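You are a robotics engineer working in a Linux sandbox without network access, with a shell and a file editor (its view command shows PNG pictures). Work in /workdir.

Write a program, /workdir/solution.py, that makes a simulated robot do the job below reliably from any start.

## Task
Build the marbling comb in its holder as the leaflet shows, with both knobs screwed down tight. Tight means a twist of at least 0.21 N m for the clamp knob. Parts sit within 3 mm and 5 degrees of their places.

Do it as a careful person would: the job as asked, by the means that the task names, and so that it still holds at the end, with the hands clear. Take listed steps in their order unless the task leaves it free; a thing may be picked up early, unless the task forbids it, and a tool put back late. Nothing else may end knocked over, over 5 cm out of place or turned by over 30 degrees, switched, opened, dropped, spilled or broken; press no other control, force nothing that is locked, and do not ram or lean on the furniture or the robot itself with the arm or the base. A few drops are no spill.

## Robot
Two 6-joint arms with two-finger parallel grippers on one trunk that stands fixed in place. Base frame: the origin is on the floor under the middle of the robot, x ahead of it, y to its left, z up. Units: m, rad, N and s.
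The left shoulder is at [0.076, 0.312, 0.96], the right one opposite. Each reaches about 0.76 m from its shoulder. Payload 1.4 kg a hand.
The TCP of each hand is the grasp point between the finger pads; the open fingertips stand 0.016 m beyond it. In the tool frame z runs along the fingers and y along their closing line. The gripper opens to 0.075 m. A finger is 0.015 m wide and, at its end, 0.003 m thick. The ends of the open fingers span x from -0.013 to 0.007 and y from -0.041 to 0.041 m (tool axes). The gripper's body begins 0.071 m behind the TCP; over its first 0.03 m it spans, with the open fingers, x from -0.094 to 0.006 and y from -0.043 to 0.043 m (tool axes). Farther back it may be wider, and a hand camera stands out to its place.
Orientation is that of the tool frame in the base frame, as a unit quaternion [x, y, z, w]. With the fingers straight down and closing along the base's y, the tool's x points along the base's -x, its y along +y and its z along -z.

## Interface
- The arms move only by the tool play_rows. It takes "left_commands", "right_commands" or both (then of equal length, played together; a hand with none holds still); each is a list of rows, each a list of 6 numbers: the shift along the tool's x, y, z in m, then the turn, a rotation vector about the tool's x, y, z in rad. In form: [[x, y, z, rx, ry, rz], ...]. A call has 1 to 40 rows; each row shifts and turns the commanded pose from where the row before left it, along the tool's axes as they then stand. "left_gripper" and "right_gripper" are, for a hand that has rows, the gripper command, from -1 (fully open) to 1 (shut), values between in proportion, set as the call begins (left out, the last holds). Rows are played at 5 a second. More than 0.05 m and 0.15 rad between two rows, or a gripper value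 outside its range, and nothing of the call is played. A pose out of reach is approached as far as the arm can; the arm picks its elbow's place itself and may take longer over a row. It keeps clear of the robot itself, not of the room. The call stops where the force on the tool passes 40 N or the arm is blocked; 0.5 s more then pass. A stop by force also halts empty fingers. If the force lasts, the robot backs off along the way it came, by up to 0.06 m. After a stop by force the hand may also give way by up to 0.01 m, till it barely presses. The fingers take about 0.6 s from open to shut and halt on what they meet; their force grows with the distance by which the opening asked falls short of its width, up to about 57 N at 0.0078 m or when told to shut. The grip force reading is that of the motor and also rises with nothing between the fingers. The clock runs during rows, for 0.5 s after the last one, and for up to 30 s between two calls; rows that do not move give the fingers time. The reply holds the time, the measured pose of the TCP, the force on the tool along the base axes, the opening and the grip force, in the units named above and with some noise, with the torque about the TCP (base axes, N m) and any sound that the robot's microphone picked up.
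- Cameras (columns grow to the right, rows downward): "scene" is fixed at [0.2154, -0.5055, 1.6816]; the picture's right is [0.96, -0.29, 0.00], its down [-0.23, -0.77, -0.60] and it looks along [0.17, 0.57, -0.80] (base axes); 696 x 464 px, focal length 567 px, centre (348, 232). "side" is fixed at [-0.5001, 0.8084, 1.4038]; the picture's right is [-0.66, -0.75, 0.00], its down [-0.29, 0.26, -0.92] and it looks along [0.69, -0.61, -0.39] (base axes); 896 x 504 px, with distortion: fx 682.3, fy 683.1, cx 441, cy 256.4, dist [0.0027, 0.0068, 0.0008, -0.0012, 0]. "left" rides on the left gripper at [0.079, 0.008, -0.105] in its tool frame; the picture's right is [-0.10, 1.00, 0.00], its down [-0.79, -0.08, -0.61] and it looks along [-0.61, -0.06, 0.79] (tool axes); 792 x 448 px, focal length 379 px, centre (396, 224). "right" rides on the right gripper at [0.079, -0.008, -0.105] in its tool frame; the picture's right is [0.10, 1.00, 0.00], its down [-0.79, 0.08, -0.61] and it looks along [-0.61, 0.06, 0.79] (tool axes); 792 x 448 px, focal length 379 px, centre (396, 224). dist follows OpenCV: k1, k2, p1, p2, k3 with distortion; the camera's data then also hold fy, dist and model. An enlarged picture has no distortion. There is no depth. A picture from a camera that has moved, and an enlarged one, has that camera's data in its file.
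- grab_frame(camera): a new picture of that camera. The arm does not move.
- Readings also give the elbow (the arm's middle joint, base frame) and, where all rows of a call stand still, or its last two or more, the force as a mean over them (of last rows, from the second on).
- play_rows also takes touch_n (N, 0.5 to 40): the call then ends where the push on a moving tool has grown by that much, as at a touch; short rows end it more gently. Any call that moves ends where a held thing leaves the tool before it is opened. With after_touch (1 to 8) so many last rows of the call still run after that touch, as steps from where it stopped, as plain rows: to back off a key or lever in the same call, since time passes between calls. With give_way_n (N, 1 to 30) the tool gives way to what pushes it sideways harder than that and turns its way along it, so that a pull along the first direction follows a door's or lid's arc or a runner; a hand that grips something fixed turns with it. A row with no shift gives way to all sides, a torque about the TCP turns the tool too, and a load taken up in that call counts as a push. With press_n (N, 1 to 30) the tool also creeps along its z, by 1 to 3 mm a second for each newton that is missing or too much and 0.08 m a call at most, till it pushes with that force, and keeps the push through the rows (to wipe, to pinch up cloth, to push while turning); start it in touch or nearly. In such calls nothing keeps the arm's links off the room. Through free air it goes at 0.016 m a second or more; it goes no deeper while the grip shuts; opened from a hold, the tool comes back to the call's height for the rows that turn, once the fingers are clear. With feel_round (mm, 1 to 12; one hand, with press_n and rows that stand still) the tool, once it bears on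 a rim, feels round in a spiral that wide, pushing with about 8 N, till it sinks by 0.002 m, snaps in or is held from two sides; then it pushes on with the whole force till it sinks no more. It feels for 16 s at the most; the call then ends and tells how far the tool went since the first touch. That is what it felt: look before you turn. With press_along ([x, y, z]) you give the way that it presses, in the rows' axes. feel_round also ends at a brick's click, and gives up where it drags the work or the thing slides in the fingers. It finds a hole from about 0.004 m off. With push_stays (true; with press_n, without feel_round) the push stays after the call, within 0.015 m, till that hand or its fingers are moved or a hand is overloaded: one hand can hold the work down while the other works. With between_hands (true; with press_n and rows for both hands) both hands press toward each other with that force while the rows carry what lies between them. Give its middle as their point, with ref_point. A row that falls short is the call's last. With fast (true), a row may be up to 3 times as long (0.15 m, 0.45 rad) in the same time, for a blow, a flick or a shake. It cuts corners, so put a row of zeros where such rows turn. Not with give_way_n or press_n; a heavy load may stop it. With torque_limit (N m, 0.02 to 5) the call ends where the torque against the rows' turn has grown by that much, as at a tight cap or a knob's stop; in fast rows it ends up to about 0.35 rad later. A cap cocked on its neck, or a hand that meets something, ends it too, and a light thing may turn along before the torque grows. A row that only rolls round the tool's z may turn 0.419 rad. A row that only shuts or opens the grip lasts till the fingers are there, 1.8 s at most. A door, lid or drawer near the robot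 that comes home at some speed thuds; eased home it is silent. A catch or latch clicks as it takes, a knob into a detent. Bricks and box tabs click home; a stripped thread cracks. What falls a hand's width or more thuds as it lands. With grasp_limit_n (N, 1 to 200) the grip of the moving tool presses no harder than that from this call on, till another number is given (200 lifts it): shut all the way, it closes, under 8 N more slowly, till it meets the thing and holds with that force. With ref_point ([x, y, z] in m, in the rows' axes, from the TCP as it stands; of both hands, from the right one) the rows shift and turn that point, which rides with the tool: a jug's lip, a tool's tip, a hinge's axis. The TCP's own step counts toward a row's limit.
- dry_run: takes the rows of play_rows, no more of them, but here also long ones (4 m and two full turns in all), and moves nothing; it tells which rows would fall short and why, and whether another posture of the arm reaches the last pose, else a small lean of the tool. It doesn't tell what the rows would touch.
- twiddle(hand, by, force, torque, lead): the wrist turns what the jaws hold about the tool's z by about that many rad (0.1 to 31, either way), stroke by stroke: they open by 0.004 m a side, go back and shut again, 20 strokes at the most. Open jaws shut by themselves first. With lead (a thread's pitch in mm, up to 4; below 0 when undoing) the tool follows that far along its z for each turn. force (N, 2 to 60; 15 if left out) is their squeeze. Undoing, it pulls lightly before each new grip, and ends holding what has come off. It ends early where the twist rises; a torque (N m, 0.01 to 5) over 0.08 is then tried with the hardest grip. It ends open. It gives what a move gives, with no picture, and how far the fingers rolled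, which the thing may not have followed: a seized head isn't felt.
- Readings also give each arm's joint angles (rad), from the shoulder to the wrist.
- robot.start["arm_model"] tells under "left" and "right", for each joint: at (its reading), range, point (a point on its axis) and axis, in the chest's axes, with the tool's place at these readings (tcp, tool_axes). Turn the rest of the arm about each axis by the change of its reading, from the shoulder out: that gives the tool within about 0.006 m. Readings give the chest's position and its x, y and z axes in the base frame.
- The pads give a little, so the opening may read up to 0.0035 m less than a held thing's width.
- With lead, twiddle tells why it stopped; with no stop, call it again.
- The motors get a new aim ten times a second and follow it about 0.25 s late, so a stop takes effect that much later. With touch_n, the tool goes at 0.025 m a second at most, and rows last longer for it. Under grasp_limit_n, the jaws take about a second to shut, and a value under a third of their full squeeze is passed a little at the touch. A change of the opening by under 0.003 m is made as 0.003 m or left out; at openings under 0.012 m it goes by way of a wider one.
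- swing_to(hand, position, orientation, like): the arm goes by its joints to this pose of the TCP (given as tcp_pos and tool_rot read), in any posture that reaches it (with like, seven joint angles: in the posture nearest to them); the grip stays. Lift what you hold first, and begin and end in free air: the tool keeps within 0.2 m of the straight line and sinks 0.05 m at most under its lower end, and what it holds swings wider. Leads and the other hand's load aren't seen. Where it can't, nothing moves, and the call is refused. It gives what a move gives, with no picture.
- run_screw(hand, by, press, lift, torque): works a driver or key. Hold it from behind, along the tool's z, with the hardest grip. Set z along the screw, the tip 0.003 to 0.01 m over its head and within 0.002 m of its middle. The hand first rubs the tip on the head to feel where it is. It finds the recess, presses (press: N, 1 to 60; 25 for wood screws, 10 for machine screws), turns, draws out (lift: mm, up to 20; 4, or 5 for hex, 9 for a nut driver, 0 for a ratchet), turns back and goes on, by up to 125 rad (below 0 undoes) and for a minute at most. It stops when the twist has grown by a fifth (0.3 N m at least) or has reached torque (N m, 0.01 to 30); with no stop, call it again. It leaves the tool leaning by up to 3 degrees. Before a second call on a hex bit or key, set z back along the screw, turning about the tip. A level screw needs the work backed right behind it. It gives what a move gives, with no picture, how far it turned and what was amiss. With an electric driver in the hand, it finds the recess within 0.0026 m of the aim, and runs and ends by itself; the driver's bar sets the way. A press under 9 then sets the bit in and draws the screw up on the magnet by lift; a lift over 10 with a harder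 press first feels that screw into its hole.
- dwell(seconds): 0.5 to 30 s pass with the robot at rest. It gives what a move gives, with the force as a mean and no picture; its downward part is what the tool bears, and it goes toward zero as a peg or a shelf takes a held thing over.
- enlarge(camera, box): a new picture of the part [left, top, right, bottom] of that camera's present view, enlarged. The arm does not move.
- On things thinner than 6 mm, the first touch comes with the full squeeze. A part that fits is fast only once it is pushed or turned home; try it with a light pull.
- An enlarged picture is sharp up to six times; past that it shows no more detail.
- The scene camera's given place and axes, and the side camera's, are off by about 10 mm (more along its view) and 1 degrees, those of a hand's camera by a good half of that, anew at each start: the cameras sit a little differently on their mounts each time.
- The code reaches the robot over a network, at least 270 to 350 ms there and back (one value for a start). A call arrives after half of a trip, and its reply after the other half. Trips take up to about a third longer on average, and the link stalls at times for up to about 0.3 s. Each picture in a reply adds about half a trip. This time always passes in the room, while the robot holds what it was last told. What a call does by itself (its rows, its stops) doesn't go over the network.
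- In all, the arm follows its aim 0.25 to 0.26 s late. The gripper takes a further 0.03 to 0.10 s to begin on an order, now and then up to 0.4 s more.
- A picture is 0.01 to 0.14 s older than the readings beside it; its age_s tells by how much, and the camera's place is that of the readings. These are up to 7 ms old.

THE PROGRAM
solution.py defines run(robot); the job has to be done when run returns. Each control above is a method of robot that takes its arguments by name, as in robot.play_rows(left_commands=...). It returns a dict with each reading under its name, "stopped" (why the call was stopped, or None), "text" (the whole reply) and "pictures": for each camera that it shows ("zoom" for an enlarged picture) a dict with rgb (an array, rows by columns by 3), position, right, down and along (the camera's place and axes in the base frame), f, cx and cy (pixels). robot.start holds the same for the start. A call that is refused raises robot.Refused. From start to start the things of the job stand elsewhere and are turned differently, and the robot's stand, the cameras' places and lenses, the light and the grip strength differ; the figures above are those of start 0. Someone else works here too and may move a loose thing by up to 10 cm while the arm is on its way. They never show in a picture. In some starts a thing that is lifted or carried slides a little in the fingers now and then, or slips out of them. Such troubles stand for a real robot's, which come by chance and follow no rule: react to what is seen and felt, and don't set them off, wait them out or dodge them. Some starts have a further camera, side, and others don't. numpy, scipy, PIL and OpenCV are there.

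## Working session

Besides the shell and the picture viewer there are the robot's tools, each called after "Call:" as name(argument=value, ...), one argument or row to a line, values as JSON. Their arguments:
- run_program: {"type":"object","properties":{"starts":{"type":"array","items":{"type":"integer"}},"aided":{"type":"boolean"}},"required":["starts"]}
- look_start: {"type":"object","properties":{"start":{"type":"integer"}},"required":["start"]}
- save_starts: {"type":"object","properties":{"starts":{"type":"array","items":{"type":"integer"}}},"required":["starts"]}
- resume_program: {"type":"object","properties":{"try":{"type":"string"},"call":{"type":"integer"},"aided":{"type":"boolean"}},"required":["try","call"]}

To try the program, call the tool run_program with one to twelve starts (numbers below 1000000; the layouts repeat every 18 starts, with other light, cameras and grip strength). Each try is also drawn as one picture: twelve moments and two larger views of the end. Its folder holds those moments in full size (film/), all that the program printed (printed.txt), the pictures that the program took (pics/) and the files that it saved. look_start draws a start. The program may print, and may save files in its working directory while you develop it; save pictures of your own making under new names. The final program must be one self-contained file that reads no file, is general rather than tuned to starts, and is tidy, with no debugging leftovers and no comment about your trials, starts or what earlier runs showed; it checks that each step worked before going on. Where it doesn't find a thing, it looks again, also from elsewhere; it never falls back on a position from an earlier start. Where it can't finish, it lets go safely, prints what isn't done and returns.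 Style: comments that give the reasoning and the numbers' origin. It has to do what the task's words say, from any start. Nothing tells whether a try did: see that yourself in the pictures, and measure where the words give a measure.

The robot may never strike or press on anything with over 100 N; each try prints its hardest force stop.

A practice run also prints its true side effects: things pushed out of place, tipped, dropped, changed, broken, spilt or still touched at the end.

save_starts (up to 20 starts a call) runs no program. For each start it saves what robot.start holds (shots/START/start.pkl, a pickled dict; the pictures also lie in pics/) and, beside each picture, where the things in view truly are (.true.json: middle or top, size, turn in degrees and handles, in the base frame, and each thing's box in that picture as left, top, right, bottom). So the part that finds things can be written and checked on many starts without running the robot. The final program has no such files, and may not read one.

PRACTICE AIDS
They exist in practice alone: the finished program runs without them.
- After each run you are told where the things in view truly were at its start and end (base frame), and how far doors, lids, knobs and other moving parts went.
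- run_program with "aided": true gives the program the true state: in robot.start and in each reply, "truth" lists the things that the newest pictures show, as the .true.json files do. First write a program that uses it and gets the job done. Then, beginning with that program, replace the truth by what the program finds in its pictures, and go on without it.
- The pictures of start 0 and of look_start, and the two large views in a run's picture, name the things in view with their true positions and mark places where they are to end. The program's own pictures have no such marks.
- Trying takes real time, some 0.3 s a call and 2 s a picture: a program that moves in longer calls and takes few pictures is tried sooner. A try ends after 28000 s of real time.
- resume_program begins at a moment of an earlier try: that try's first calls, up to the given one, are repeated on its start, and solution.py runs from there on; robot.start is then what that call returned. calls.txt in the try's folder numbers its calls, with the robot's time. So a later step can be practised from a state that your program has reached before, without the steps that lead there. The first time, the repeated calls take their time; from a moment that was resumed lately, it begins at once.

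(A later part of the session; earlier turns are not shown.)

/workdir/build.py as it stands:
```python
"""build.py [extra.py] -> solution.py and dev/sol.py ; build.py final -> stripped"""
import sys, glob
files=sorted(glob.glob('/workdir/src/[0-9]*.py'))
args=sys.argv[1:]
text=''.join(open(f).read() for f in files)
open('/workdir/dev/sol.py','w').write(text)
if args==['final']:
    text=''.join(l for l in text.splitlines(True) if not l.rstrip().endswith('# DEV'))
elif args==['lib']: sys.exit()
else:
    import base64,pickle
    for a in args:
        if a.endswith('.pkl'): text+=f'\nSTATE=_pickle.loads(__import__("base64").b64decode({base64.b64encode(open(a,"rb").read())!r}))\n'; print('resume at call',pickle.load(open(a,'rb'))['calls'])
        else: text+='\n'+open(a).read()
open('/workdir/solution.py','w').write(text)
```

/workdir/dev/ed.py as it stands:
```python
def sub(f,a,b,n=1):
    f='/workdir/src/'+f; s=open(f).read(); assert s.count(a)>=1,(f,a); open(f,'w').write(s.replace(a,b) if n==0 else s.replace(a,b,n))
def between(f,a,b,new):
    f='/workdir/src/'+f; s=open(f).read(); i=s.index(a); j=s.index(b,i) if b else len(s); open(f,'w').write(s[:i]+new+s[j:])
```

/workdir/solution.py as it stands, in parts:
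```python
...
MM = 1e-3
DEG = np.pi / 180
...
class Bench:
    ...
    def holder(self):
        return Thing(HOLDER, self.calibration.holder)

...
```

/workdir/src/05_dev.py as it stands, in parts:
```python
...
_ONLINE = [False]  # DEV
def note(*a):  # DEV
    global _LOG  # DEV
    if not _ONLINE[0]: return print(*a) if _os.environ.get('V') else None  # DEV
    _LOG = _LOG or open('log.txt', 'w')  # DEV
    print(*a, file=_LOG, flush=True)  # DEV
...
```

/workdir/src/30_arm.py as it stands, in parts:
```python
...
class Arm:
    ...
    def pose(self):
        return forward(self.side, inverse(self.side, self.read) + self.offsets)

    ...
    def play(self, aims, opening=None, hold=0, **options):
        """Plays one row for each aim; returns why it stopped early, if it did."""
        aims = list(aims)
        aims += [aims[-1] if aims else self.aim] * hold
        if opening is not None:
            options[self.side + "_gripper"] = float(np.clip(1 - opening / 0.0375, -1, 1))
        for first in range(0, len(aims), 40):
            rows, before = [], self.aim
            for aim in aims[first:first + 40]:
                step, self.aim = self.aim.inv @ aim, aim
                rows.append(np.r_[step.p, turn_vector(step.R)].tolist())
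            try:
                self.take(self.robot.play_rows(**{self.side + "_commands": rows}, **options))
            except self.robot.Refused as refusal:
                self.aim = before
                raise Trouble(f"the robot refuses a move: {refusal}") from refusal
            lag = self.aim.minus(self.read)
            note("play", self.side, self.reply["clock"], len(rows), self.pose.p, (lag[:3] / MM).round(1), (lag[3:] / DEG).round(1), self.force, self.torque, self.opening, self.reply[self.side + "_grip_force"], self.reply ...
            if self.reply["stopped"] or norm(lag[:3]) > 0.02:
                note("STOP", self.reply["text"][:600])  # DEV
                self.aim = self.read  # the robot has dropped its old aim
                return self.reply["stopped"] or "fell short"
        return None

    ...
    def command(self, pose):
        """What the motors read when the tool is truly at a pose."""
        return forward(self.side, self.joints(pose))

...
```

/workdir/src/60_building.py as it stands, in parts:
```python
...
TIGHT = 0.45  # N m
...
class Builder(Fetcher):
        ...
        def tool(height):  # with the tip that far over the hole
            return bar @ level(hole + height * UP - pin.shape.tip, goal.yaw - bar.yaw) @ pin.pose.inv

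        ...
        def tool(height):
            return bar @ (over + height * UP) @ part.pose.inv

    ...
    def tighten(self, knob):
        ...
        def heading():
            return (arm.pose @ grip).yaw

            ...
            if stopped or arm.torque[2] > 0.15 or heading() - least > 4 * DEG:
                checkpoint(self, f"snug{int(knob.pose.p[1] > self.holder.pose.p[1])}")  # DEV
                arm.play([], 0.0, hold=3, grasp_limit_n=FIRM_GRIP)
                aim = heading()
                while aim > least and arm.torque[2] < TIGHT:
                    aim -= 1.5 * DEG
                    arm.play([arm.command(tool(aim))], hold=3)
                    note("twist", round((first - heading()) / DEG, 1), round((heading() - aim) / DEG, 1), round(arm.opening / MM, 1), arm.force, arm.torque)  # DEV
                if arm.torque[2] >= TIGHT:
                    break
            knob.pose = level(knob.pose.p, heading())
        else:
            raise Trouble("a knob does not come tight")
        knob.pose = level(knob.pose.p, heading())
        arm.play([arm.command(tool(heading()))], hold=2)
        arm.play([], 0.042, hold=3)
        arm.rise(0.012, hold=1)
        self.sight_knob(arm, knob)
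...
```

```bash
cd /workdir/dev; sed -n 60,140p sv.py; ls /workdir/v | head -40; du -sh /workdir/runs
```

```text
            w_=max(.8,reach*.6**it); g=G-(J@d)[:,None]; W=np.minimum(S/12,1)/(1+(g/w_)**2)**2; pk=np.arange(len(g)),W.argmax(1)
            A=J.T*W[pk]/w_**2; d+=np.linalg.solve(A@J+np.diag(s**-2.),A@g[pk]-(cur+d)/s**2)
        x+=d[:n]; y+=d[n:n+6]; sh+=d[n+6:].reshape(-1,2)
    print('share',round(np.mean((np.abs(g[pk])<1.2)&(S[pk]>0)),2),'x',x.round(2),'p',P(y).p,'rot',(turn_vector(P(y).R)/DEG).round(1))
    return Thing(Shape('',make(x)),P(y)),sh
def replay(run):
    """all hand views of a run, as recorded (pose by the calibration of that moment)"""
    recs=pickle.load(open(run+'/views.pkl','rb')); fs=[f for f in sorted(glob.glob(run+'/pics/*.png'),key=lambda f:int(f.split('/')[-1].split('_')[0])) if not f.split('/')[-1].startswith('000') and 'scene' not in f and 'side' not in f]
    assert len(fs)>=len(recs),(len(fs),len(recs))
    class L:
        def __len__(s): return len(recs)
        def __getitem__(s,i):
            r=recs[i]; v=View(load_pic(fs[i]),Pose(r['p'],r['R']),r['white']); v.side,v.angles,v.opening=r['side'],r['angles'],r['opening']
            v.mount=Pose(*r['mount']) if 'mount' in r else nominal_mount(v.side)
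            v.covered=finger_cover(v,v.mount,v.opening); return v
    return L()
class _R: start=load_start(0)
def bench(layout):
    """a Bench as after the survey of that layout, and its views"""
    path=sorted(glob.glob(f'/workdir/runs/01[1-3]_start{layout+18}/survey.pkl'))[-1]; H,V=zooms(path); d=pickle.load(open(path,'rb'))
    b=Bench(_R); b.calibration.holder=H
    for h,(o,p,R,w) in d['arms'].items(): a=b.arms[h]; a.offsets,a.mount,a.white=o,Pose(p,R),w
    b.x=d['x']; return b,V
LAYOUTS=[k for k in range(18) if glob.glob(f'/workdir/runs/01[1-3]_start{k+18}/survey.pkl')]
def work(layout):
    """a Work with the things found (cached), and the survey's views"""
    b,V=bench(layout); b.__class__=globals().get('Builder',Handler); S={x.name:x for x in (THICK,THIN,PEG,KNOB,CORK,CLAMP,BLOCK,RACK,LEAFLET)}
    T=[Thing(S[n],Pose(p,R)) for n,p,R in pickle.load(open(f'/workdir/v/things{layout}.pkl','rb'))]
    b.loose,b.leaflet=T[:-1],T[-1]; return b,V
SHAPES={x.name:x for x in list(globals().values()) if isinstance(x,Shape)}
def sheet(run,picks=None,n=3,out='/workdir/v/k.png',scale=.8,over=True):
    """the kept views of a run with their fitted things drawn in"""
    if not run.startswith('/'): run=glob.glob(f'/workdir/runs/{run.replace("_","_start")}')[0]
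    K=pickle.load(open(run+'/kept.pkl','rb')); L=replay(run); ims=[]
    K=K if picks is None else K[picks] if isinstance(picks,slice) else [k for k in K if k[0] in picks]
    for i,ts in K:
        v=L[i]; T=[Thing(SHAPES[a],Pose(p,R)) for a,p,R in ts if a in SHAPES]
        im=dots(v,T if over else [],scale*792/v.size[0])[::-1,::-1].copy(); cv2.putText(im,str(i),(5,20),0,.7,(255,0,255),2); ims.append(im)
    montage(ims,n,out); return [k[0] for k in K]
def kept(run,i):
    run=glob.glob(f'/workdir/runs/{run.replace("_","_start")}')[0]; K=pickle.load(open(run+'/kept.pkl','rb'))
    return replay(run)[i],[Thing(SHAPES[a],Pose(p,R)) for j,ts in K if j==i for a,p,R in ts]
class _Rob:
    Refused=RuntimeError; calls=0
    def __init__(s): s.start=load_start(0)
    def dwell(s,**k): return dict(load_start(0))
def state(run,name):
    """the Builder at a checkpoint of a run (arms read as in start 0), and all its views"""
    r=glob.glob(f'/workdir/runs/{run.replace("_","_start")}')[0]; b=restore(Builder,_Rob(),pickle.load(open(f'{r}/state_{name}.pkl','rb')))
    for a in b.arms.values(): a.read=a.aim
    return b,replay(r)
a.png
b.png
found0.png
found9.png
k.png
m0.png
m1.png
m14.png
m2.png
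m4.png
m9.png
stop1.pkl
stop14.pkl
stop16.pkl
stop6.pkl
stop9.pkl
things0.pkl
things1.pkl
things10.pkl
things11.pkl
things12.pkl
things13.pkl
things14.pkl
things15.pkl
things16.pkl
things17.pkl
things2.pkl
things3.pkl
things4.pkl
things5.pkl
things6.pkl
things7.pkl
things8.pkl
things9.pkl
898M	/workdir/runs
```

```bash
cd /workdir/dev; cat > p1.py <<'E'
from ed import *
sub('60_building.py','''                if arm.torque[2] >= TIGHT:
''','''                if arm.torque[2] >= TIGHT and OVER[0] and knob.pose.p[1] > self.holder.pose.p[1]:  # DEV
                    for _ in range(16):  # DEV
                        aim -= 1.5 * DEG; arm.play([arm.command(tool(aim))], hold=3)  # DEV
                        note("over", round((first - heading()) / DEG, 1), round((heading() - aim) / DEG, 1), round(arm.opening / MM, 1), arm.force, arm.torque)  # DEV
                        if arm.torque[2] > OVER[0] or aim < least - 5 * DEG: break  # DEV
                    break  # DEV
                if arm.torque[2] >= TIGHT:
''')
sub('30_arm.py','''        aims = list(aims)
''','''        if _ONLINE[0] and self.reply["clock"] > LIMIT[0]: raise TimeoutError  # DEV
        aims = list(aims)
''')
s=open('/workdir/src/05_dev.py').read()
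open('/workdir/src/05_dev.py','w').write(s+'OVER, LIMIT = [1.1], [2500]  # DEV\n')
E
python p1.py; cd ..; python build.py; python -c "import ast;ast.parse(open('solution.py').read())"
```

```text
(no output)
```

Call:
run_program(
  starts=[36,37,38,40,42,44,45,46,47,48,50,52],
)

```text
start 36: the program did not end by itself; ended at 89 s after 41 calls; force stops 0; side effects: none; picture: runs/020_start36/film.png
truly, at the start (base frame, m): thin pin middle [0.361, 0.326, 0.774], turned 105.0 degrees; thick pin middle [0.371, 0.288, 0.774], turned 105.0 degrees; thin pin middle [0.4, 0.337, 0.774], turned 105.0 degrees; guide peg middle [0.594, 0.235, 0.751], turned 132.0 degrees; thick pin middle [0.439, 0.348, 0.774], turned 105.0 degrees; thin pin middle [0.449, 0.309, 0.774], turned 105.0 degrees; thick pin middle [0.477, 0.358, 0.774], turned 105.0 degrees; thin pin middle [0.487, 0.319, 0.774], turned 105.0 degrees; thick pin middle [0.478, -0.228, 0.774], turned 96.0 degrees; thin pin middle [0.484, -0.267, 0.774], turned 96.0 degrees; guide peg middle [0.37, -0.21, 0.746], turned -20.0 degrees; thick pin middle [0.523, -0.265, 0.774], turned 96.0 degrees; thin pin middle [0.559, -0.22, 0.774], turned 96.0 degrees; thick pin middle [0.563, -0.261, 0.774], turned 96.0 degrees; thin pin middle [0.6, -0.217, 0.774], turned 96.0 degrees; cork strip middle [0.464, -0.007, 0.754], turned -98.0 degrees
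truly, at the end (base frame, m): thin pin middle [0.361, 0.326, 0.774], turned 105.0 degrees; thick pin middle [0.371, 0.288, 0.774], turned 105.0 degrees; thin pin middle [0.4, 0.337, 0.774], turned 105.0 degrees; guide peg middle [0.594, 0.235, 0.751], turned 132.0 degrees; thick pin middle [0.439, 0.348, 0.774], turned 105.0 degrees; thin pin middle [0.449, 0.309, 0.774], turned 105.0 degrees; thick pin middle [0.477, 0.358, 0.774], turned 105.0 degrees; thin pin middle [0.487, 0.319, 0.774], turned 105.0 degrees; thick pin middle [0.478, -0.228, 0.774], turned 96.0 degrees; thin pin middle [0.484, -0.267, 0.774], turned 96.0 degrees; guide peg middle [0.37, -0.21, 0.746], turned -20.0 degrees; thick pin middle [0.523, -0.265, 0.774], turned 96.0 degrees; thin pin middle [0.559, -0.22, 0.774], turned 96.0 degrees; thick pin middle [0.563, -0.261, 0.774], turned 96.0 degrees; thin pin middle [0.6, -0.217, 0.774], turned 96.0 degrees; cork strip middle [0.464, -0.007, 0.754], turned -98.0 degrees

start 37: the program did not end by itself; ended at 78 s after 41 calls; force stops 0; side effects: none; picture: runs/020_start37/film.png
truly, at the start (base frame, m): thin pin middle [0.478, 0.35, 0.774], turned 85.0 degrees; thick pin middle [0.474, 0.31, 0.774], turned 85.0 degrees; thin pin middle [0.518, 0.346, 0.774], turned 85.0 degrees; guide peg middle [0.477, 0.409, 0.746], turned 66.0 degrees; thick pin middle [0.559, 0.343, 0.774], turned 85.0 degrees; thin pin middle [0.554, 0.303, 0.774], turned 85.0 degrees; thick pin middle [0.597, 0.339, 0.774], turned 85.0 degrees; thin pin middle [0.594, 0.299, 0.774], turned 85.0 degrees; thick pin middle [0.432, -0.198, 0.774], turned 79.0 degrees; thin pin middle [0.426, -0.236, 0.774], turned 79.0 degrees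; guide peg middle [0.373, 0.009, 0.746], turned 62.0 degrees; thick pin middle [0.464, -0.246, 0.774], turned 79.0 degrees; thin pin middle [0.512, -0.213, 0.774], turned 79.0 degrees; thick pin middle [0.503, -0.254, 0.774], turned 79.0 degrees; thin pin middle [0.552, -0.222, 0.774], turned 79.0 degrees; cork strip middle [0.526, 0.084, 0.754], turned -93.0 degrees
truly, at the end (base frame, m): thin pin middle [0.478, 0.35, 0.774], turned 85.0 degrees; thick pin middle [0.474, 0.31, 0.774], turned 85.0 degrees; thin pin middle [0.518, 0.346, 0.774], turned 85.0 degrees; guide peg middle [0.477, 0.409, 0.746], turned 66.0 degrees; thick pin middle [0.559, 0.343, 0.774], turned 85.0 degrees; thin pin middle [0.554, 0.303, 0.774], turned 85.0 degrees; thick pin middle [0.597, 0.339, 0.774], turned 85.0 degrees; thin pin middle [0.594, 0.299, 0.774], turned 85.0 degrees; thick pin middle [0.432, -0.198, 0.774], turned 79.0 degrees; thin pin middle [0.426, -0.236, 0.774], turned 79.0 degrees; guide peg middle [0.373, 0.009, 0.746], turned 62.0 degrees; thick pin middle [0.464, -0.246, 0.774], turned 79.0 degrees; thin pin middle [0.512, -0.213, 0.774], turned 79.0 degrees; thick pin middle [0.503, -0.254, 0.774], turned 79.0 degrees; thin pin middle [0.552, -0.222, 0.774], turned 79.0 degrees; cork strip middle [0.526, 0.084, 0.754], turned -93.0 degrees

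start 38: the simulator could not run this start; take another

start 40: the simulator could not run this start; take another

start 42: the simulator could not run this start; take another

start 44: the program did not end by itself; ended at 84 s after 41 calls; force stops 0; side effects: none; picture: runs/020_start44/film.png
truly, at the start (base frame, m): thin pin middle [0.403, 0.379, 0.774], turned 95.0 degrees; thick pin middle [0.406, 0.339, 0.774], turned 95.0 degrees; thin pin middle [0.442, 0.383, 0.774], turned 95.0 degrees; guide peg middle [0.577, 0.456, 0.746], turned -91.0 degrees; thick pin middle [0.483, 0.387, 0.774], turned 95.0 degrees; thin pin middle [0.486, 0.346, 0.774], turned 95.0 degrees; thick pin middle [0.522, 0.389, 0.774], turned 95.0 degrees; thin pin middle [0.525, 0.35, 0.774], turned 95.0 degrees; thick pin middle [0.368, -0.182, 0.774], turned 108.0 degrees; thin pin middle [0.381, -0.219, 0.774], turned 108.0 degrees; guide peg middle [0.652, -0.064, 0.746], turned 117.0 degrees; thick pin middle [0.419, -0.208, 0.774], turned 108.0 degrees; thin pin middle [0.445, -0.156, 0.774], turned 108.0 degrees; thick pin middle [0.457, -0.196, 0.774], turned 108.0 degrees; thin pin middle [0.484, -0.145, 0.774], turned 108.0 degrees; cork strip middle [0.473, 0.06, 0.754], turned -84.0 degrees
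truly, at the end (base frame, m): thin pin middle [0.403, 0.379, 0.774], turned 95.0 degrees; thick pin middle [0.406, 0.339, 0.774], turned 95.0 degrees; thin pin middle [0.442, 0.383, 0.774], turned 95.0 degrees; guide peg middle [0.577, 0.456, 0.746], turned -91.0 degrees; thick pin middle [0.483, 0.387, 0.774], turned 95.0 degrees; thin pin middle [0.486, 0.346, 0.774], turned 95.0 degrees; thick pin middle [0.522, 0.389, 0.774], turned 95.0 degrees; thin pin middle [0.525, 0.35, 0.774], turned 95.0 degrees; thick pin middle [0.368, -0.182, 0.774], turned 108.0 degrees; thin pin middle [0.381, -0.219, 0.774], turned 108.0 degrees; guide peg middle [0.652, -0.064, 0.746], turned 117.0 degrees; thick pin middle [0.419, -0.208, 0.774], turned 108.0 degrees; thin pin middle [0.445, -0.156, 0.774], turned 108.0 degrees; thick pin middle [0.457, -0.196, 0.774], turned 108.0 degrees; thin pin middle [0.484, -0.145, 0.774], turned 108.0 degrees; cork strip middle [0.473, 0.06, 0.754], turned -84.0 degrees

start 45: the simulator could not run this start; take another

start 46: the program crashed; ended at 2502 s after 1023 calls; force stops 1, the hardest at 51 N; side effects: comb fine5 on the floor; picture: runs/020_start46/film.png
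truly, at the start (base frame, m): thin pin middle [0.451, 0.206, 0.774], turned 93.0 degrees; thick pin middle [0.453, 0.166, 0.774], turned 93.0 degrees; thin pin middle [0.491, 0.208, 0.774], turned 93.0 degrees; guide peg middle [0.527, 0.3, 0.746], turned 144.0 degrees; thick pin middle [0.532, 0.211, 0.774], turned 93.0 degrees; thin pin middle [0.533, 0.17, 0.774], turned 93.0 degrees; thick pin middle [0.571, 0.212, 0.774], turned 93.0 degrees; thin pin middle [0.573, 0.172, 0.774], turned 93.0 degrees; thick pin middle [0.501, -0.334, 0.774], turned 75.0 degrees; thin pin middle [0.492, -0.373, 0.774], turned 75.0 degrees; guide peg middle [0.58, -0.281, 0.746], turned 92.0 degrees; thick pin middle [0.529, -0.385, 0.774], turned 75.0 degrees; thin pin middle [0.579, -0.355, 0.774], turned 75.0 degrees; thick pin middle [0.568, -0.395, 0.774], turned 75.0 degrees; thin pin middle [0.618, -0.367, 0.774], turned 75.0 degrees; cork strip middle [0.578, -0.033, 0.754], turned -90.0 degrees
truly, at the end (base frame, m): thin pin middle [0.663, -0.103, 0.793], turned 84.0 degrees; thick pin middle [0.688, -0.052, 0.793], turned 76.0 degrees; thin pin middle [0.663, -0.069, 0.793], turned 77.0 degrees; guide peg middle [0.676, 0.084, 0.802], turned -165.0 degrees; thick pin middle [0.688, -0.018, 0.793], turned 129.0 degrees; thin pin middle [0.663, -0.035, 0.793], turned 75.0 degrees; thick pin middle [0.688, 0.016, 0.793], turned 75.0 degrees; thin pin middle [0.663, -0.001, 0.793], turned 75.0 degrees; thick pin middle [0.688, -0.086, 0.793], turned 136.0 degrees; thin pin middle [0.663, -0.171, 0.793], turned 97.0 degrees; guide peg middle [0.58, -0.281, 0.746], turned 92.0 degrees; thick pin middle [0.688, -0.154, 0.793], turned 109.0 degrees; thin pin middle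 [0.511, 0.131, 0.004], turned -23.0 degrees; thick pin middle [0.687, -0.12, 0.793], turned 98.0 degrees; thin pin middle [0.662, -0.137, 0.793], turned 104.0 degrees; cork strip middle [0.576, -0.032, 0.754], turned -91.0 degrees
Trouble: a thin pin does not seem to sit in its place.
Trouble: a thin pin is not where it was.
Trouble: no thin pin is in sight.
Trouble: the left hand stopped on its way: fell short.
Trouble: no thin pin is in sight.
Trouble: the left hand stopped on its way: stopped in row 3 (left hand): the arm was blocked (hand on something outside); the commanded pose is now the measured one.
Trouble: the left hand stopped on its way: stopped in row 3 (left hand): the force on the tool passed its limit at 51 N (the readings are from after the stop); the commanded pose is now the measured one.
GIVEN UP 12
Trouble: a guide peg is not where it was.
Trouble: a guide peg is not where it was.
Trouble: a guide peg is out of reach.
Trouble: something is in the way of the right hand.
Trouble: a guide peg is not where it was.
Trouble: the right fingers missed a clamp bar.
GIVEN UP 13
Trouble: a guide peg does not seem to sit in its place.
Trouble: a knob is not where it was.
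Trouble: the left fingers missed a knob.
Traceback (most recent call last):
  File "solution.py", line 2255, in run
    left = builder.build()
  File "solution.py", line 2229, in build
    self.persist(self.bring_knobs_near)
    ~~~~~~~~~~~~^^^^^^^^^^^^^^^^^^^^^^^
  File "solution.py", line 2207, in persist
    step(*place)
    ~~~~^^^^^^^^
  File "solution.py", line 2041, in bring_knobs_near
    self.put_away(self.fetch(knob, onward))
                  ~~~~~~~~~~^^^^^^^^^^^^^^
  File "solution.py", line 1814, in fetch
    self.take(thing, plan)
    ~~~~~~~~~^^^^^^^^^^^^^
  File "solution.py", line 1601, in take
    self.descend(arm, plan.tool, plan.width + PLAY)
    ~~~~~~~~~~~~^^^^^^^^^^^^^^^^^^^^^^^^^^^^^^^^^^^
  File "solution.py", line 1585, in descend
    self.go(arm, pose + lift * UP, opening, hold=1)
    ~~~~~~~^^^^^^^^^^^^^^^^^^^^^^^^^^^^^^^^^^^^^^^^
  File "solution.py", line 1182, in go
    stopped = arm.swing(*way, pace=min(pace, safe), opening=opening, **options)
  File "solution.py", line 879, in swing
    return self.play(aims, **options)
           ~~~~~~~~~^^^^^^^^^^^^^^^^^
  File "solution.py", line 846, in play
    if _ONLINE[0] and self.reply["clock"] > LIMIT[0]: raise TimeoutError  # DEV
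                                                      ^^^^^^^^^^^^^^^^^^
TimeoutError

start 47: the simulator could not run this start; take another

start 48: the simulator could not run this start; take another

start 50: the simulator could not run this start; take another

start 52: the simulator could not run this start; take another
```

```bash
cd /workdir; free -m; nproc; cat /sys/fs/cgroup/memory.max /sys/fs/cgroup/memory.peak /sys/fs/cgroup/memory.events 2>/dev/null; ls runs | grep 020; for s in 36 37 38 44; do echo == $s; ls runs/020_start$s; tail -3 runs/020_start$s/log.txt | cut -c1-200; cat runs/020_start$s/printed.txt | tail -5; done; dmesg 2>/dev/null | tail -5; df -h /workdir /tmp | cat
```

```text
               total        used        free      shared  buff/cache   available
Mem:            3984         292        3757          13         117        3692
Swap:              0           0           0
2
020_start36
020_start37
020_start38
020_start40
020_start42
020_start44
020_start45
020_start46
020_start47
020_start48
020_start50
020_start52
== 36
calls.txt
film
film.png
log.txt
pics
printed.txt
solution.py
views.pkl
play right 82.0 6 [ 0.471  -0.3861  0.9218] [-2.8 -1.9  0. ] [-0.1  0.1 -0.3] [-2.   0.1  0.1] [-0.02  0.03  0.  ] 0.0 40.7 
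look right [ 0.21 -0.11  0.55] [ 0.06  0.05 -0.14]
view 19
== 37
calls.txt
film
film.png
log.txt
pics
printed.txt
solution.py
views.pkl
play right 77.2 11 [ 0.3101 -0.4827  0.9023] [-0.8  0.3 -0.7] [ 0.3  0.  -0.1] [ 0.2 -0.4  0.7] [ 0.03 -0.01  0.02] 0.0 40.2 
look right [0.17 0.13 0.28] [ 0.03  0.04 -0.07]
view 19
== 38
log.txt
pics
printed.txt
solution.py
views.pkl
candidate guide peg 0.34 0.6 2858 [-56.   8. -63.] 17
candidate guide peg 0.18 0.71 2175 [ 134. -220.  -64.] 107
candidate knob 0.74 0.58 1787 [ -55. -111.  -60.] -1
== 44
calls.txt
film
film.png
log.txt
pics
printed.txt
solution.py
views.pkl
play right 78.3 10 [ 0.31   -0.4835  0.902 ] [-0.7  1.1 -0.3] [ 0.3 -0.1  0.1] [ 0.5 -0.5 -0.5] [ 0.01  0.   -0.02] 0.0 42.0 
look right [ 0.05  0.47 -0.09] [ 0.03  0.   -0.03]
view 19
Filesystem      Size  Used Avail Use% Mounted on
/dev/vda        252G  2.8G   79G   4% /
/dev/vda        252G  2.8G   79G   4% /
```

View /workdir/runs/020_start46/film.png

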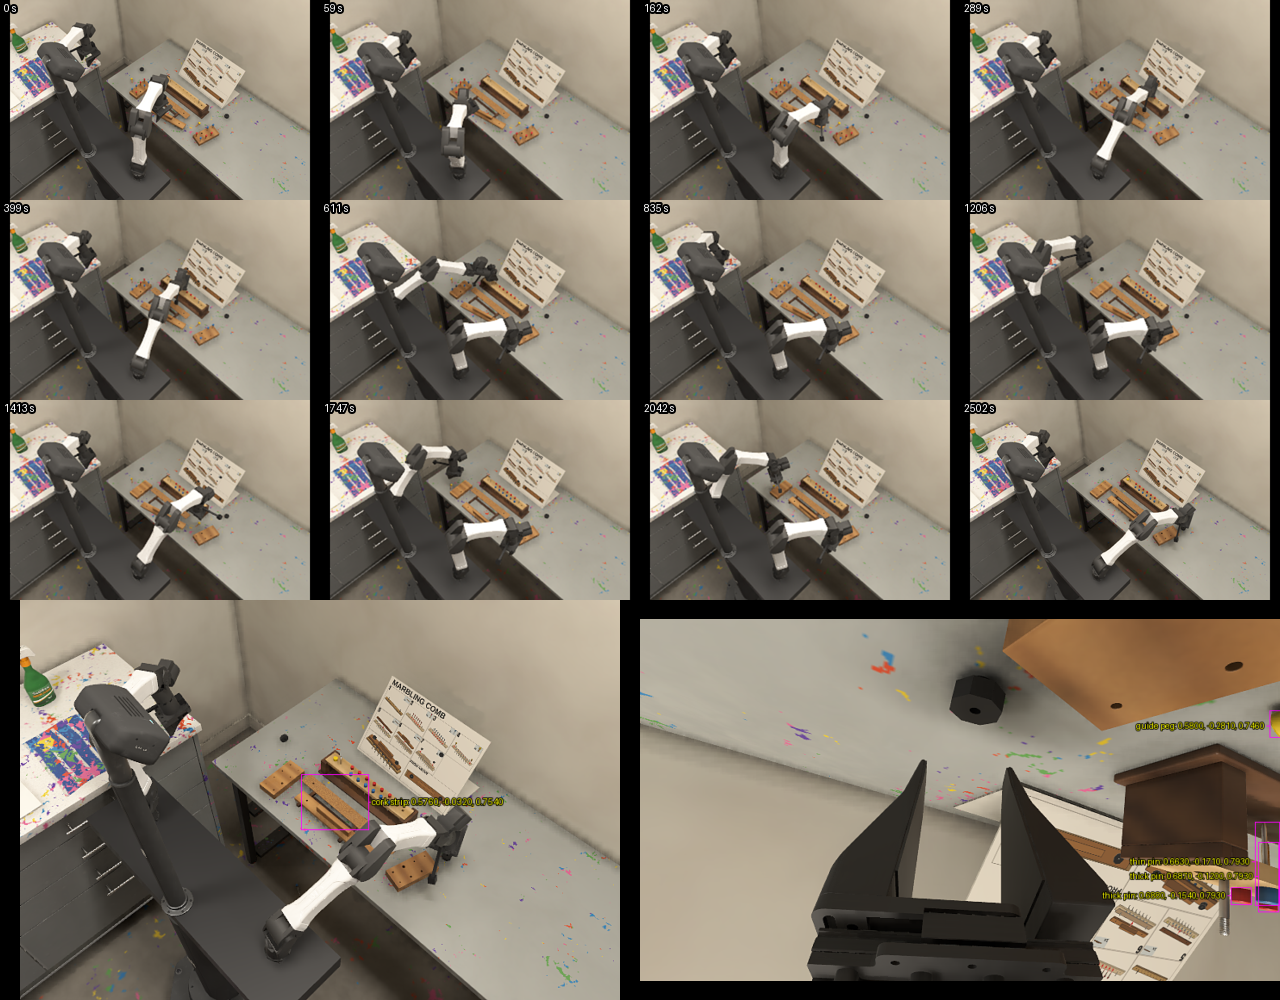

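```bash
cd /workdir; cat dev/lg.sh; grep -E "^(mount|sight|candidate|strip)" runs/020_start46/log.txt | head -48 | cut -c1-120; awk '/^STEP 0 /,/^STEP 1 /' runs/020_start46/log.txt | grep -vE "^(look|view|play)" | cut -c1-150
```

```text
#!/bin/bash
# lg.sh RUN START [from-pattern]: the telling lines of a log
sed -n "/${3:-CHECKPOINT survey}/,\$p" /workdir/runs/$1_start$2/log.txt | grep -v -E "^(play|settle|look|view|candidate|sight|mount)" | cut -c1-${W:-130} | tr -s ' '
mount left 0.9358288770053476 [-10.62   3.48   9.7    0.23  -0.18  -0.23]
sight left 0 0.97 723
sight left 0 0.96 644
sight left 0 0.99 522
sight left 0 0.98 651
sight left 0 0.97 771
sight left 0 0.95 444
sight left 0 0.94 621
sight left 0 0.98 381
mount right 0.983957219251337 [  6.16  -3.26 -11.68   0.08  -0.08  -0.12]
sight right 0 0.98 712
sight right 0 0.96 682
sight right 0 0.98 616
sight right 0 0.96 658
sight right 0 0.96 759
sight right 0 0.96 472
sight right 0 0.97 655
sight right 0 0.94 386
candidate strip 0.77 0.68 2928 [-97.  37. -56.] -1
candidate strip 0.68 0.48 1944 [-207.   -4.  -53.] 9
strip cork strip [np.float64(0.61), np.float64(0.49), np.float64(0.49), np.float64(0.29)]
strip clamp bar [np.float64(0.41), np.float64(0.44), np.float64(0.36), np.float64(0.29)]
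candidate pin block 0.65 0.79 1302 [-122. -301.  -46.] 74
candidate pin block 0.63 0.62 1124 [-164.  262.  -47.] 91
candidate thick pin 0.64 0.66 1562 [-176. -265.  -12.] 3
candidate thick pin 0.64 0.58 1635 [-222.  235.  -11.] -4
candidate thick pin 0.58 0.58 2047 [-103.  281.  -12.] -2
candidate thick pin 0.57 0.66 1449 [-147. -316.  -12.] 0
candidate thick pin 0.54 0.62 1810 [-109. -327.  -12.] 3
candidate thick pin 0.53 0.55 1742 [-142.  280.  -12.] 6
candidate thin pin 0.61 0.61 2221 [-102.  241.  -13.] 1
candidate thin pin 0.61 0.69 1144 [-184. -303.  -12.] 2
candidate thin pin 0.6 0.59 1345 [-224.  275.  -12.] 0
candidate thin pin 0.56 0.58 1900 [-143.  238.  -11.] 3
candidate thin pin 0.56 0.61 1430 [-184.  276.  -11.] 1
candidate thin pin 0.55 0.6 2117 [ -96. -285.  -12.] 0
candidate thin pin 0.55 0.64 2468 [ -57. -297.  -12.] 0
candidate guide peg 0.27 0.68 2232 [ -80. -212.  -63.] -2
candidate guide peg 0.25 0.6 1311 [-141.  386.  -65.] 60
candidate knob 0.76 0.7 1632 [  87. -303.  -60.] 1
candidate knob 0.75 0.53 1583 [-23. 402. -61.] -3
candidate strip 0.79 0.64 1329 [-102.   37.  -54.] 177
candidate strip 0.69 0.45 890 [-210.   -4.  -48.] 11
strip cork strip [np.float64(0.52), np.float64(0.52), np.float64(0.53), np.float64(0.49)]
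strip clamp bar [np.float64(0.5), np.float64(0.38), np.float64(0.37), np.float64(0.37)]
candidate pin block 0.72 0.86 918 [-122. -300.  -47.] 74
candidate pin block 0.68 0.75 700 [-166.  260.  -48.] 92
candidate thin pin 0.62 0.68 945 [ -96. -288.  -14.] -2
STEP 0 thick pin 162.2 169
inspect thick pin 0.91 213 0.83 [ 0.7  0.3 -0.7  0.1 -0.5 -0. ] at [-146.5 -316.    58.1]
PLAN thick pin right 1.0 [-5.1609 -0.      4.7291] [  -0. -132.   -0.] None
settle [1.  0.1 3.8] [-0.2 -0.1 -0.1]
settle [-0.3  0.3  0.1] [-0.2 -0.1 -0.1]
took thick pin 12.0 10.9
in hand 0.95 178 [ 0.5  1.  -0. ] tip [-1.6  0.6  1.1]
bar 0.84 124 [ 0.7 -0.5  0.8] [ 0.1 -0.2 -0.2]
settle [-2.3 -0.2  7.4] [ 0.2  1.4 -0. ]
settle [-1.5 -0.4 -2.8] [0.  0.3 0. ]
settle [ 0.1  0.4 -0.5] [ 0.2 -0.1  0.1]
in hand 0.93 176 [-0.   0.2 -0. ] tip [-0.2 -0.   0. ]
bar 0.89 144 [-0.1  1.2  0.7] [-0. -0.  0.]
off [ 0.  -0.7  1.4]
settle [-0.  -0.7 -1.1] [0.2 0.  0.1]
settle [ 2.2 -0.8  2.3] [-0.2 -0.4 -0.3]
settle [0.  0.1 0.3] [-0.1  0.2  0.1]
in hand 0.93 176 [-0. -0. -0.] tip [ 0. -0.  0.]
bar 0.9 139 [-0.7  1.3 -0.2] [0.  0.1 0.1]
off [ 1.  -1.3  3.3]
settle [ 1.  -1.4  0.8] [-0.2  0.   0.1]
settle [-1.2 -0.2 -3.6] [-0.2  0.3  0.1]
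settle [-0.6  0.3 -1.1] [-0.   0.1  0. ]
settle [-0.5 -0.4  1.7] [ 0.1 -0.1  0.1]
settle [ 0.5 -0.1  1.9] [ 0.1 -0.3  0.1]
settle [ 0.5  0.  -0.3] [-0.1 -0.2 -0.4]
in hand 0.95 181 [-0.1  0.  -0. ] tip [ 0.  -0.1 -0. ]
bar 0.89 138 [-0.4  0.4 -0.3] [-0.  0.  0.]
off [ 0.9 -0.6  2.5]
in [ 0.2 -0.  -7.8]
in hand 0.92 135 [-0.1 -0.1  0. ] tip [ 0.1 -0.1  0. ]
bar 0.93 161 [ 0.6 -0.4 -0.3] [ 0.2 -0.1  0.3]
seen [-0.6  0.3 -7.9]
down [ -0.4  -0.1 -39.1]
seated thick pin 0.94 163 [ 0.2  2.1  1.6  0.  -0.3  0. ]
TROUBLE a thick pin does not seem to sit in its place persist:2207/insert:1954/confirm:1901
inspect thick pin 0.87 134 0.42 [ 0.4  3.5 -0.   0.3 -0.3 -0. ] at [ 12.8 -81.5  76.5]
CHECKPOINT done0 71
STEP 1 thick pin 249.8 182
```

```bash
cd /workdir; awk '/^STEP 7 /,/^STEP 8 /' runs/020_start46/log.txt | grep -vE "^(look|settle|play)" | cut -c1-150 | head -70; awk '/^STEP 11 /,/^STEP 12 /' runs/020_start46/log.txt | grep -vE "^(look|settle|play)" | cut -c1-150 | head -50
```

```text
STEP 7 thin pin 734.2 273
viewpoint right 1326 0.92
view 91
inspect thin pin 0.9 212 0.46 [ 1.8  0.9  0.2 -0.8  0.5  0. ] at [ -55.5 -296.3   58.7]
PLAN thin pin right 1.0 [-4.9497 -0.      4.9497] [  -0. -135.   -0.] None
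took thin pin 12.0 10.9
view 92
in hand 0.98 188 [-0.4  2.1  0. ] tip [-3.8 -0.2  0.1]
bar 0.86 331 [1.  0.2 0.7] [ 0.2 -0.2 -0.1]
view 93
in hand 0.96 184 [ 0.1  0.  -0. ] tip [-0.   0.1 -0. ]
bar 0.85 326 [-0.5  1.2  0.9] [ 0.1 -0.   0.1]
off [ 0.2 -1.6  0.9]
view 94
in hand 0.97 187 [ 0.1  0.1 -0. ] tip [ 0.1  0.1 -0. ]
bar 0.84 321 [-0.3  0.9 -0.2] [-0.  0.  0.]
off [ 0.8 -1.1  2.9]
view 95
in hand 0.97 187 [ 0.1 -0.1 -0. ] tip [ 0.   0.1 -0. ]
bar 0.84 322 [-0.2 -0.  -0.1] [ 0.  -0.   0.1]
off [ 0.5 -0.6  3.1]
in [ 0.1  0.9 -6.6]
view 96
in hand 0.95 144 [ 0.1 -0.  -0. ] tip [0.2 0.1 0. ]
bar 0.83 317 [-0.3  0.9 -0.5] [-0.1  0.  -0. ]
seen [ 0.5 -0.1 -6.2]
down [  0.3   0.5 -38.8]
view 97
seated thin pin 0.94 171 [ 1.5  3.3  1.7  0.1 -0.3  0. ]
TROUBLE a thin pin does not seem to sit in its place persist:2207/insert:1954/confirm:1901
viewpoint right 923 1.0
view 98
inspect thin pin 0.87 198 0.69 [ 1.5  4.5  0.1  0.2 -0.9  0. ] at [-11.1 -63.5  76.6]
view 99
view 100
view 101
view 102
view 103
view 104
view 105
view 106
view 107
view 108
candidate strip 0.79 0.64 1329 [-102.   37.  -54.] 177
candidate strip 0.69 0.45 890 [-210.   -4.  -48.] 11
strip cork strip [np.float64(0.52), np.float64(0.52), np.float64(0.53), np.float64(0.49)]
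strip clamp bar [np.float64(0.5), np.float64(0.38), np.float64(0.37), np.float64(0.37)]
candidate pin block 0.72 0.86 918 [-122. -300.  -47.] 74
candidate pin block 0.68 0.75 700 [-166.  260.  -48.] 92
candidate thin pin 0.62 0.68 945 [ -96. -288.  -14.] -2
candidate thin pin 0.57 0.49 593 [-225.  275.  -13.] -2
candidate thin pin 0.53 0.62 571 [-107.  239.  -11.] -2
candidate thin pin 0.5 0.5 525 [-144.  239.  -12.] 7
candidate thin pin 0.5 0.49 530 [-185.  277.  -12.] -2
candidate thin pin 0.32 0.49 377 [-92. 249. -11.] 4
candidate guide peg 0.27 0.76 1206 [ -80. -210.  -66.] -2
candidate guide peg 0.18 0.56 942 [-142.  385.  -64.] 58
candidate knob 0.75 0.67 478 [  84. -302.  -59.] 1
candidate knob 0.63 0.49 745 [-27. 401. -61.] 10
viewpoint right 1545 0.94
view 109
inspect thin pin 0.91 212 0.55 [ 0.8 -2.   0.9 -0.3 -0.1  0. ] at [ -95.2 -289.7   58.2]
PLAN thin pin right 1.0 [-4.9497 -0.      4.9497] [  -0. -135.   -0.] None
took thin pin 12.0 10.9
view 110
in hand 0.98 187 [ 0.8  2.  -0. ] tip [-3.4  0.9  0.3]
bar 0.83 319 [1.1 1.2 0.9] [ 0.2 -0.2  0. ]
view 111
in hand 0.91 172 [-0.7  1.5 -0. ] tip [-1.6 -0.6  0.1]
bar 0.81 307 [-0.3  3.5  0.2] [ 0.2 -0.   0.4]
STEP 11 thin pin 1120.0 353
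viewpoint right 599 0.75
view 146
inspect thin pin 0.88 218 0.86 [8.5 0.8 3.5 5.3 2.4 0.1] at [-98.9 239.8  63.1]
PLAN thin pin right 0.88 [-6.2091 -0.      3.2322] [  -0. -118.   -0.] None
took thin pin 12.0 10.6
view 147
in hand 0.92 173 [ 0.5  0.7 -0. ] tip [-0.7  0.6 -1.6]
bar 0.82 272 [-0.3  2.1  1.7] [ 0.4 -0.3  0.2]
view 148
in hand 0.93 174 [-0.1 -0.   0. ] tip [-0.  -0.1 -0. ]
bar 0.84 288 [0.2 0.1 0.6] [ 0.  -0.   0.1]
off [ 0.4 -0.1  4.5]
in [-1.3  0.  -8.5]
view 149
in hand 0.88 127 [-0.  0.  0.] tip [0.2 0.  0. ]
bar 0.9 326 [-0.2  0.4 -0.4] [ 0.  -0.   0.2]
seen [-0.8 -0.4 -8.2]
down [  0.7  -0.5 -39.3]
view 150
seated thin pin 0.62 107 [ 0.5  2.6  3.9 -1.1  1.8  0. ]
TROUBLE a thin pin does not seem to sit in its place persist:2207/insert:1954/confirm:1901
viewpoint right 676 1.0
view 151
inspect thin pin 0.86 190 0.66 [ 0.3  3.9  1.3  0.4 -0.3 -0. ] at [-12.2  71.9  77.8]
CHECKPOINT done11 513
STEP 12 thin pin 1178.5 365
```

```bash
cd /workdir; grep -nE "^STOP" -B2 -A3 runs/020_start46/log.txt | cut -c1-260 | head -70
```

```text
1432-view 173
1433-play left 1309.7 7 [0.3563 0.4555 0.9041] [-16.   23.2  -2.9] [ 6.7  3.6 -0.3] [ 6.8 -9.8  1.8] [ 0.08  0.08 -0.05] 0.0 26.6 
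1434:STOP clock: 1309.7
1435-left_tcp_pos: [0.346, 0.4564, 0.9055]
1436-left_tool_rot: [0.252, 0.952, -0.117, 0.13]
1437-left_ft_force: [6.8, -9.8, 1.8]
--
1450-right_elbow: [0.0589, -0.2
1451-play left 1311.1 2 [0.3545 0.4578 0.9039] [-14.1  20.9  -2.6] [ 6.1  4.4 -0. ] [ 13.4 -19.5   0. ] [ 0.12  0.14 -0.11] 0.0 26.6 
1452:STOP clock: 1311.1
1453-left_tcp_pos: [0.3441, 0.4587, 0.9052]
1454-left_tool_rot: [0.255, 0.951, -0.11, 0.135]
1455-left_ft_force: [13.4, -19.5, 0.0]
--
1468-right_elbow: [0.0589, -
1469-play left 1312.5 2 [0.3532 0.4599 0.9036] [-12.8  18.9  -2.3] [ 5.8  4.2 -0.1] [ 17.1 -26.5   2.6] [ 0.23  0.1  -0.13] 0.0 26.7 
1470:STOP clock: 1312.5
1471-left_tcp_pos: [0.3428, 0.4607, 0.9049]
1472-left_tool_rot: [0.255, 0.952, -0.108, 0.133]
1473-left_ft_force: [17.1, -26.5, 2.6]
--
1487-TROUBLE the left hand stopped on its way: fell short persist:2206/recover:2198/sweep:1253/go:1187
1488-play left 1314.0 3 [0.3536 0.4466 0.9063] [-0.6 13.2 -2.7] [ 3.7  0.4 -0.7] [ 16.92 -28.35   5.72] [-0.03  0.    0.  ] 0.0101 0.1 stopped in row 3 (left hand): the arm was blocked (hand on something outside); the commanded pose is now the measured one
1489:STOP clock: 1314.0
1490-left_tcp_pos: [0.3434, 0.4475, 0.9076]
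1491-left_tool_rot: [0.245, 0.949, -0.137, 0.145]
1492-left_ft_force: [-0.1, -0.2, -0.4]
--
1508-viewpoint left 725 1.0
1509-play left 1320.5 17 [0.6219 0.0293 0.8407] [ 9.1 -9.  27. ] [-3.  -1.3  0.8] [-2.59  1.06  0.29] [-0.03 -0.01 -0.02] 0.0 27.7 
1510:STOP clock: 1320.5
1511-left_tcp_pos: [0.6208, 0.0398, 0.8402]
1512-left_tool_rot: [0.451, 0.803, 0.026, 0.39]
1513-left_ft_force: [-2.4, 1.2, 0.5]
--
1604-view 192
1605-play left 1423.3 6 [0.3214 0.4597 0.9107] [-22.8  31.   -8.8] [8.6 7.7 1.9] [ 10.7 -11.1   3.1] [ 0.02 -0.05 -0.08] 0.0 28.1 
1606:STOP clock: 1423.3
1607-left_tcp_pos: [0.312, 0.4586, 0.9097]
1608-left_tool_rot: [0.176, 0.93, -0.106, 0.304]
1609-left_ft_force: [10.7, -11.1, 3.1]
--
1622-right_elbow: [0.0579, -0.
1623-play left 1424.9 3 [0.315  0.4636 0.911 ] [-16.4  27.3  -9.3] [8.  5.8 1.1] [ 19.9 -22.1   4.1] [-0.04 -0.02 -0.03] 0.0 27.6 
1624:STOP clock: 1424.9
1625-left_tcp_pos: [0.3056, 0.4623, 0.9102]
1626-left_tool_rot: [0.17, 0.937, -0.103, 0.288]
1627-left_ft_force: [19.9, -22.1, 4.1]
--
1640-right_elbow: [0.0579, 
1641-play left 1426.6 3 [0.3174 0.4558 0.914 ] [-19.   35.1 -12.3] [10.6  7.1  1. ] [ 0.5 -1.1 -0.1] [-0.02  0.01  0.03] 0.0 28.6 stopped in row 3 (left hand): the arm was blocked (hand on something outside); the commanded pose is now the measured one
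1642:STOP clock: 1426.6
1643-left_tcp_pos: [0.3082, 0.4545, 0.9132]
1644-left_tool_rot: [0.164, 0.931, -0.122, 0.302]
1645-left_ft_force: [0.5, -1.1, -0.1]
--
1662-viewpoint left 758 1.0
1663-play left 1435.3 18 [0.6157 0.0582 0.8311] [  5.6 -12.4  34.6] [-3.2 -1.8  0.1] [-2.37  0.72  0.  ] [-0.01  0.   -0.02] 0.0 26.7 
1664:STOP clock: 1435.3
1665-left_tcp_pos: [0.6134, 0.0693, 0.8308]
1666-left_tool_rot: [0.568, 0.757, 0.011, 0.324]
1667-left_ft_force: [-1.3, 0.0, 0.6]
--
1688-view 194
1689-play left 1448.8 8 [0.4157 0.489  0.9177] [ 46.8  29.3 -18.4] [ 5.4 -9.4 -4. ] [ -4.3 -14.8  28.4] [-0.05  0.18  0.12] 0.0 26.5 
1690:STOP clock: 1448.8
1691-left_tcp_pos: [0.4047, 0.4931, 0.9217]
1692-left_tool_rot: [0.468, 0.879, -0.035, -0.083]
1693-left_ft_force: [-4.3, -14.8, 28.4]
--
```

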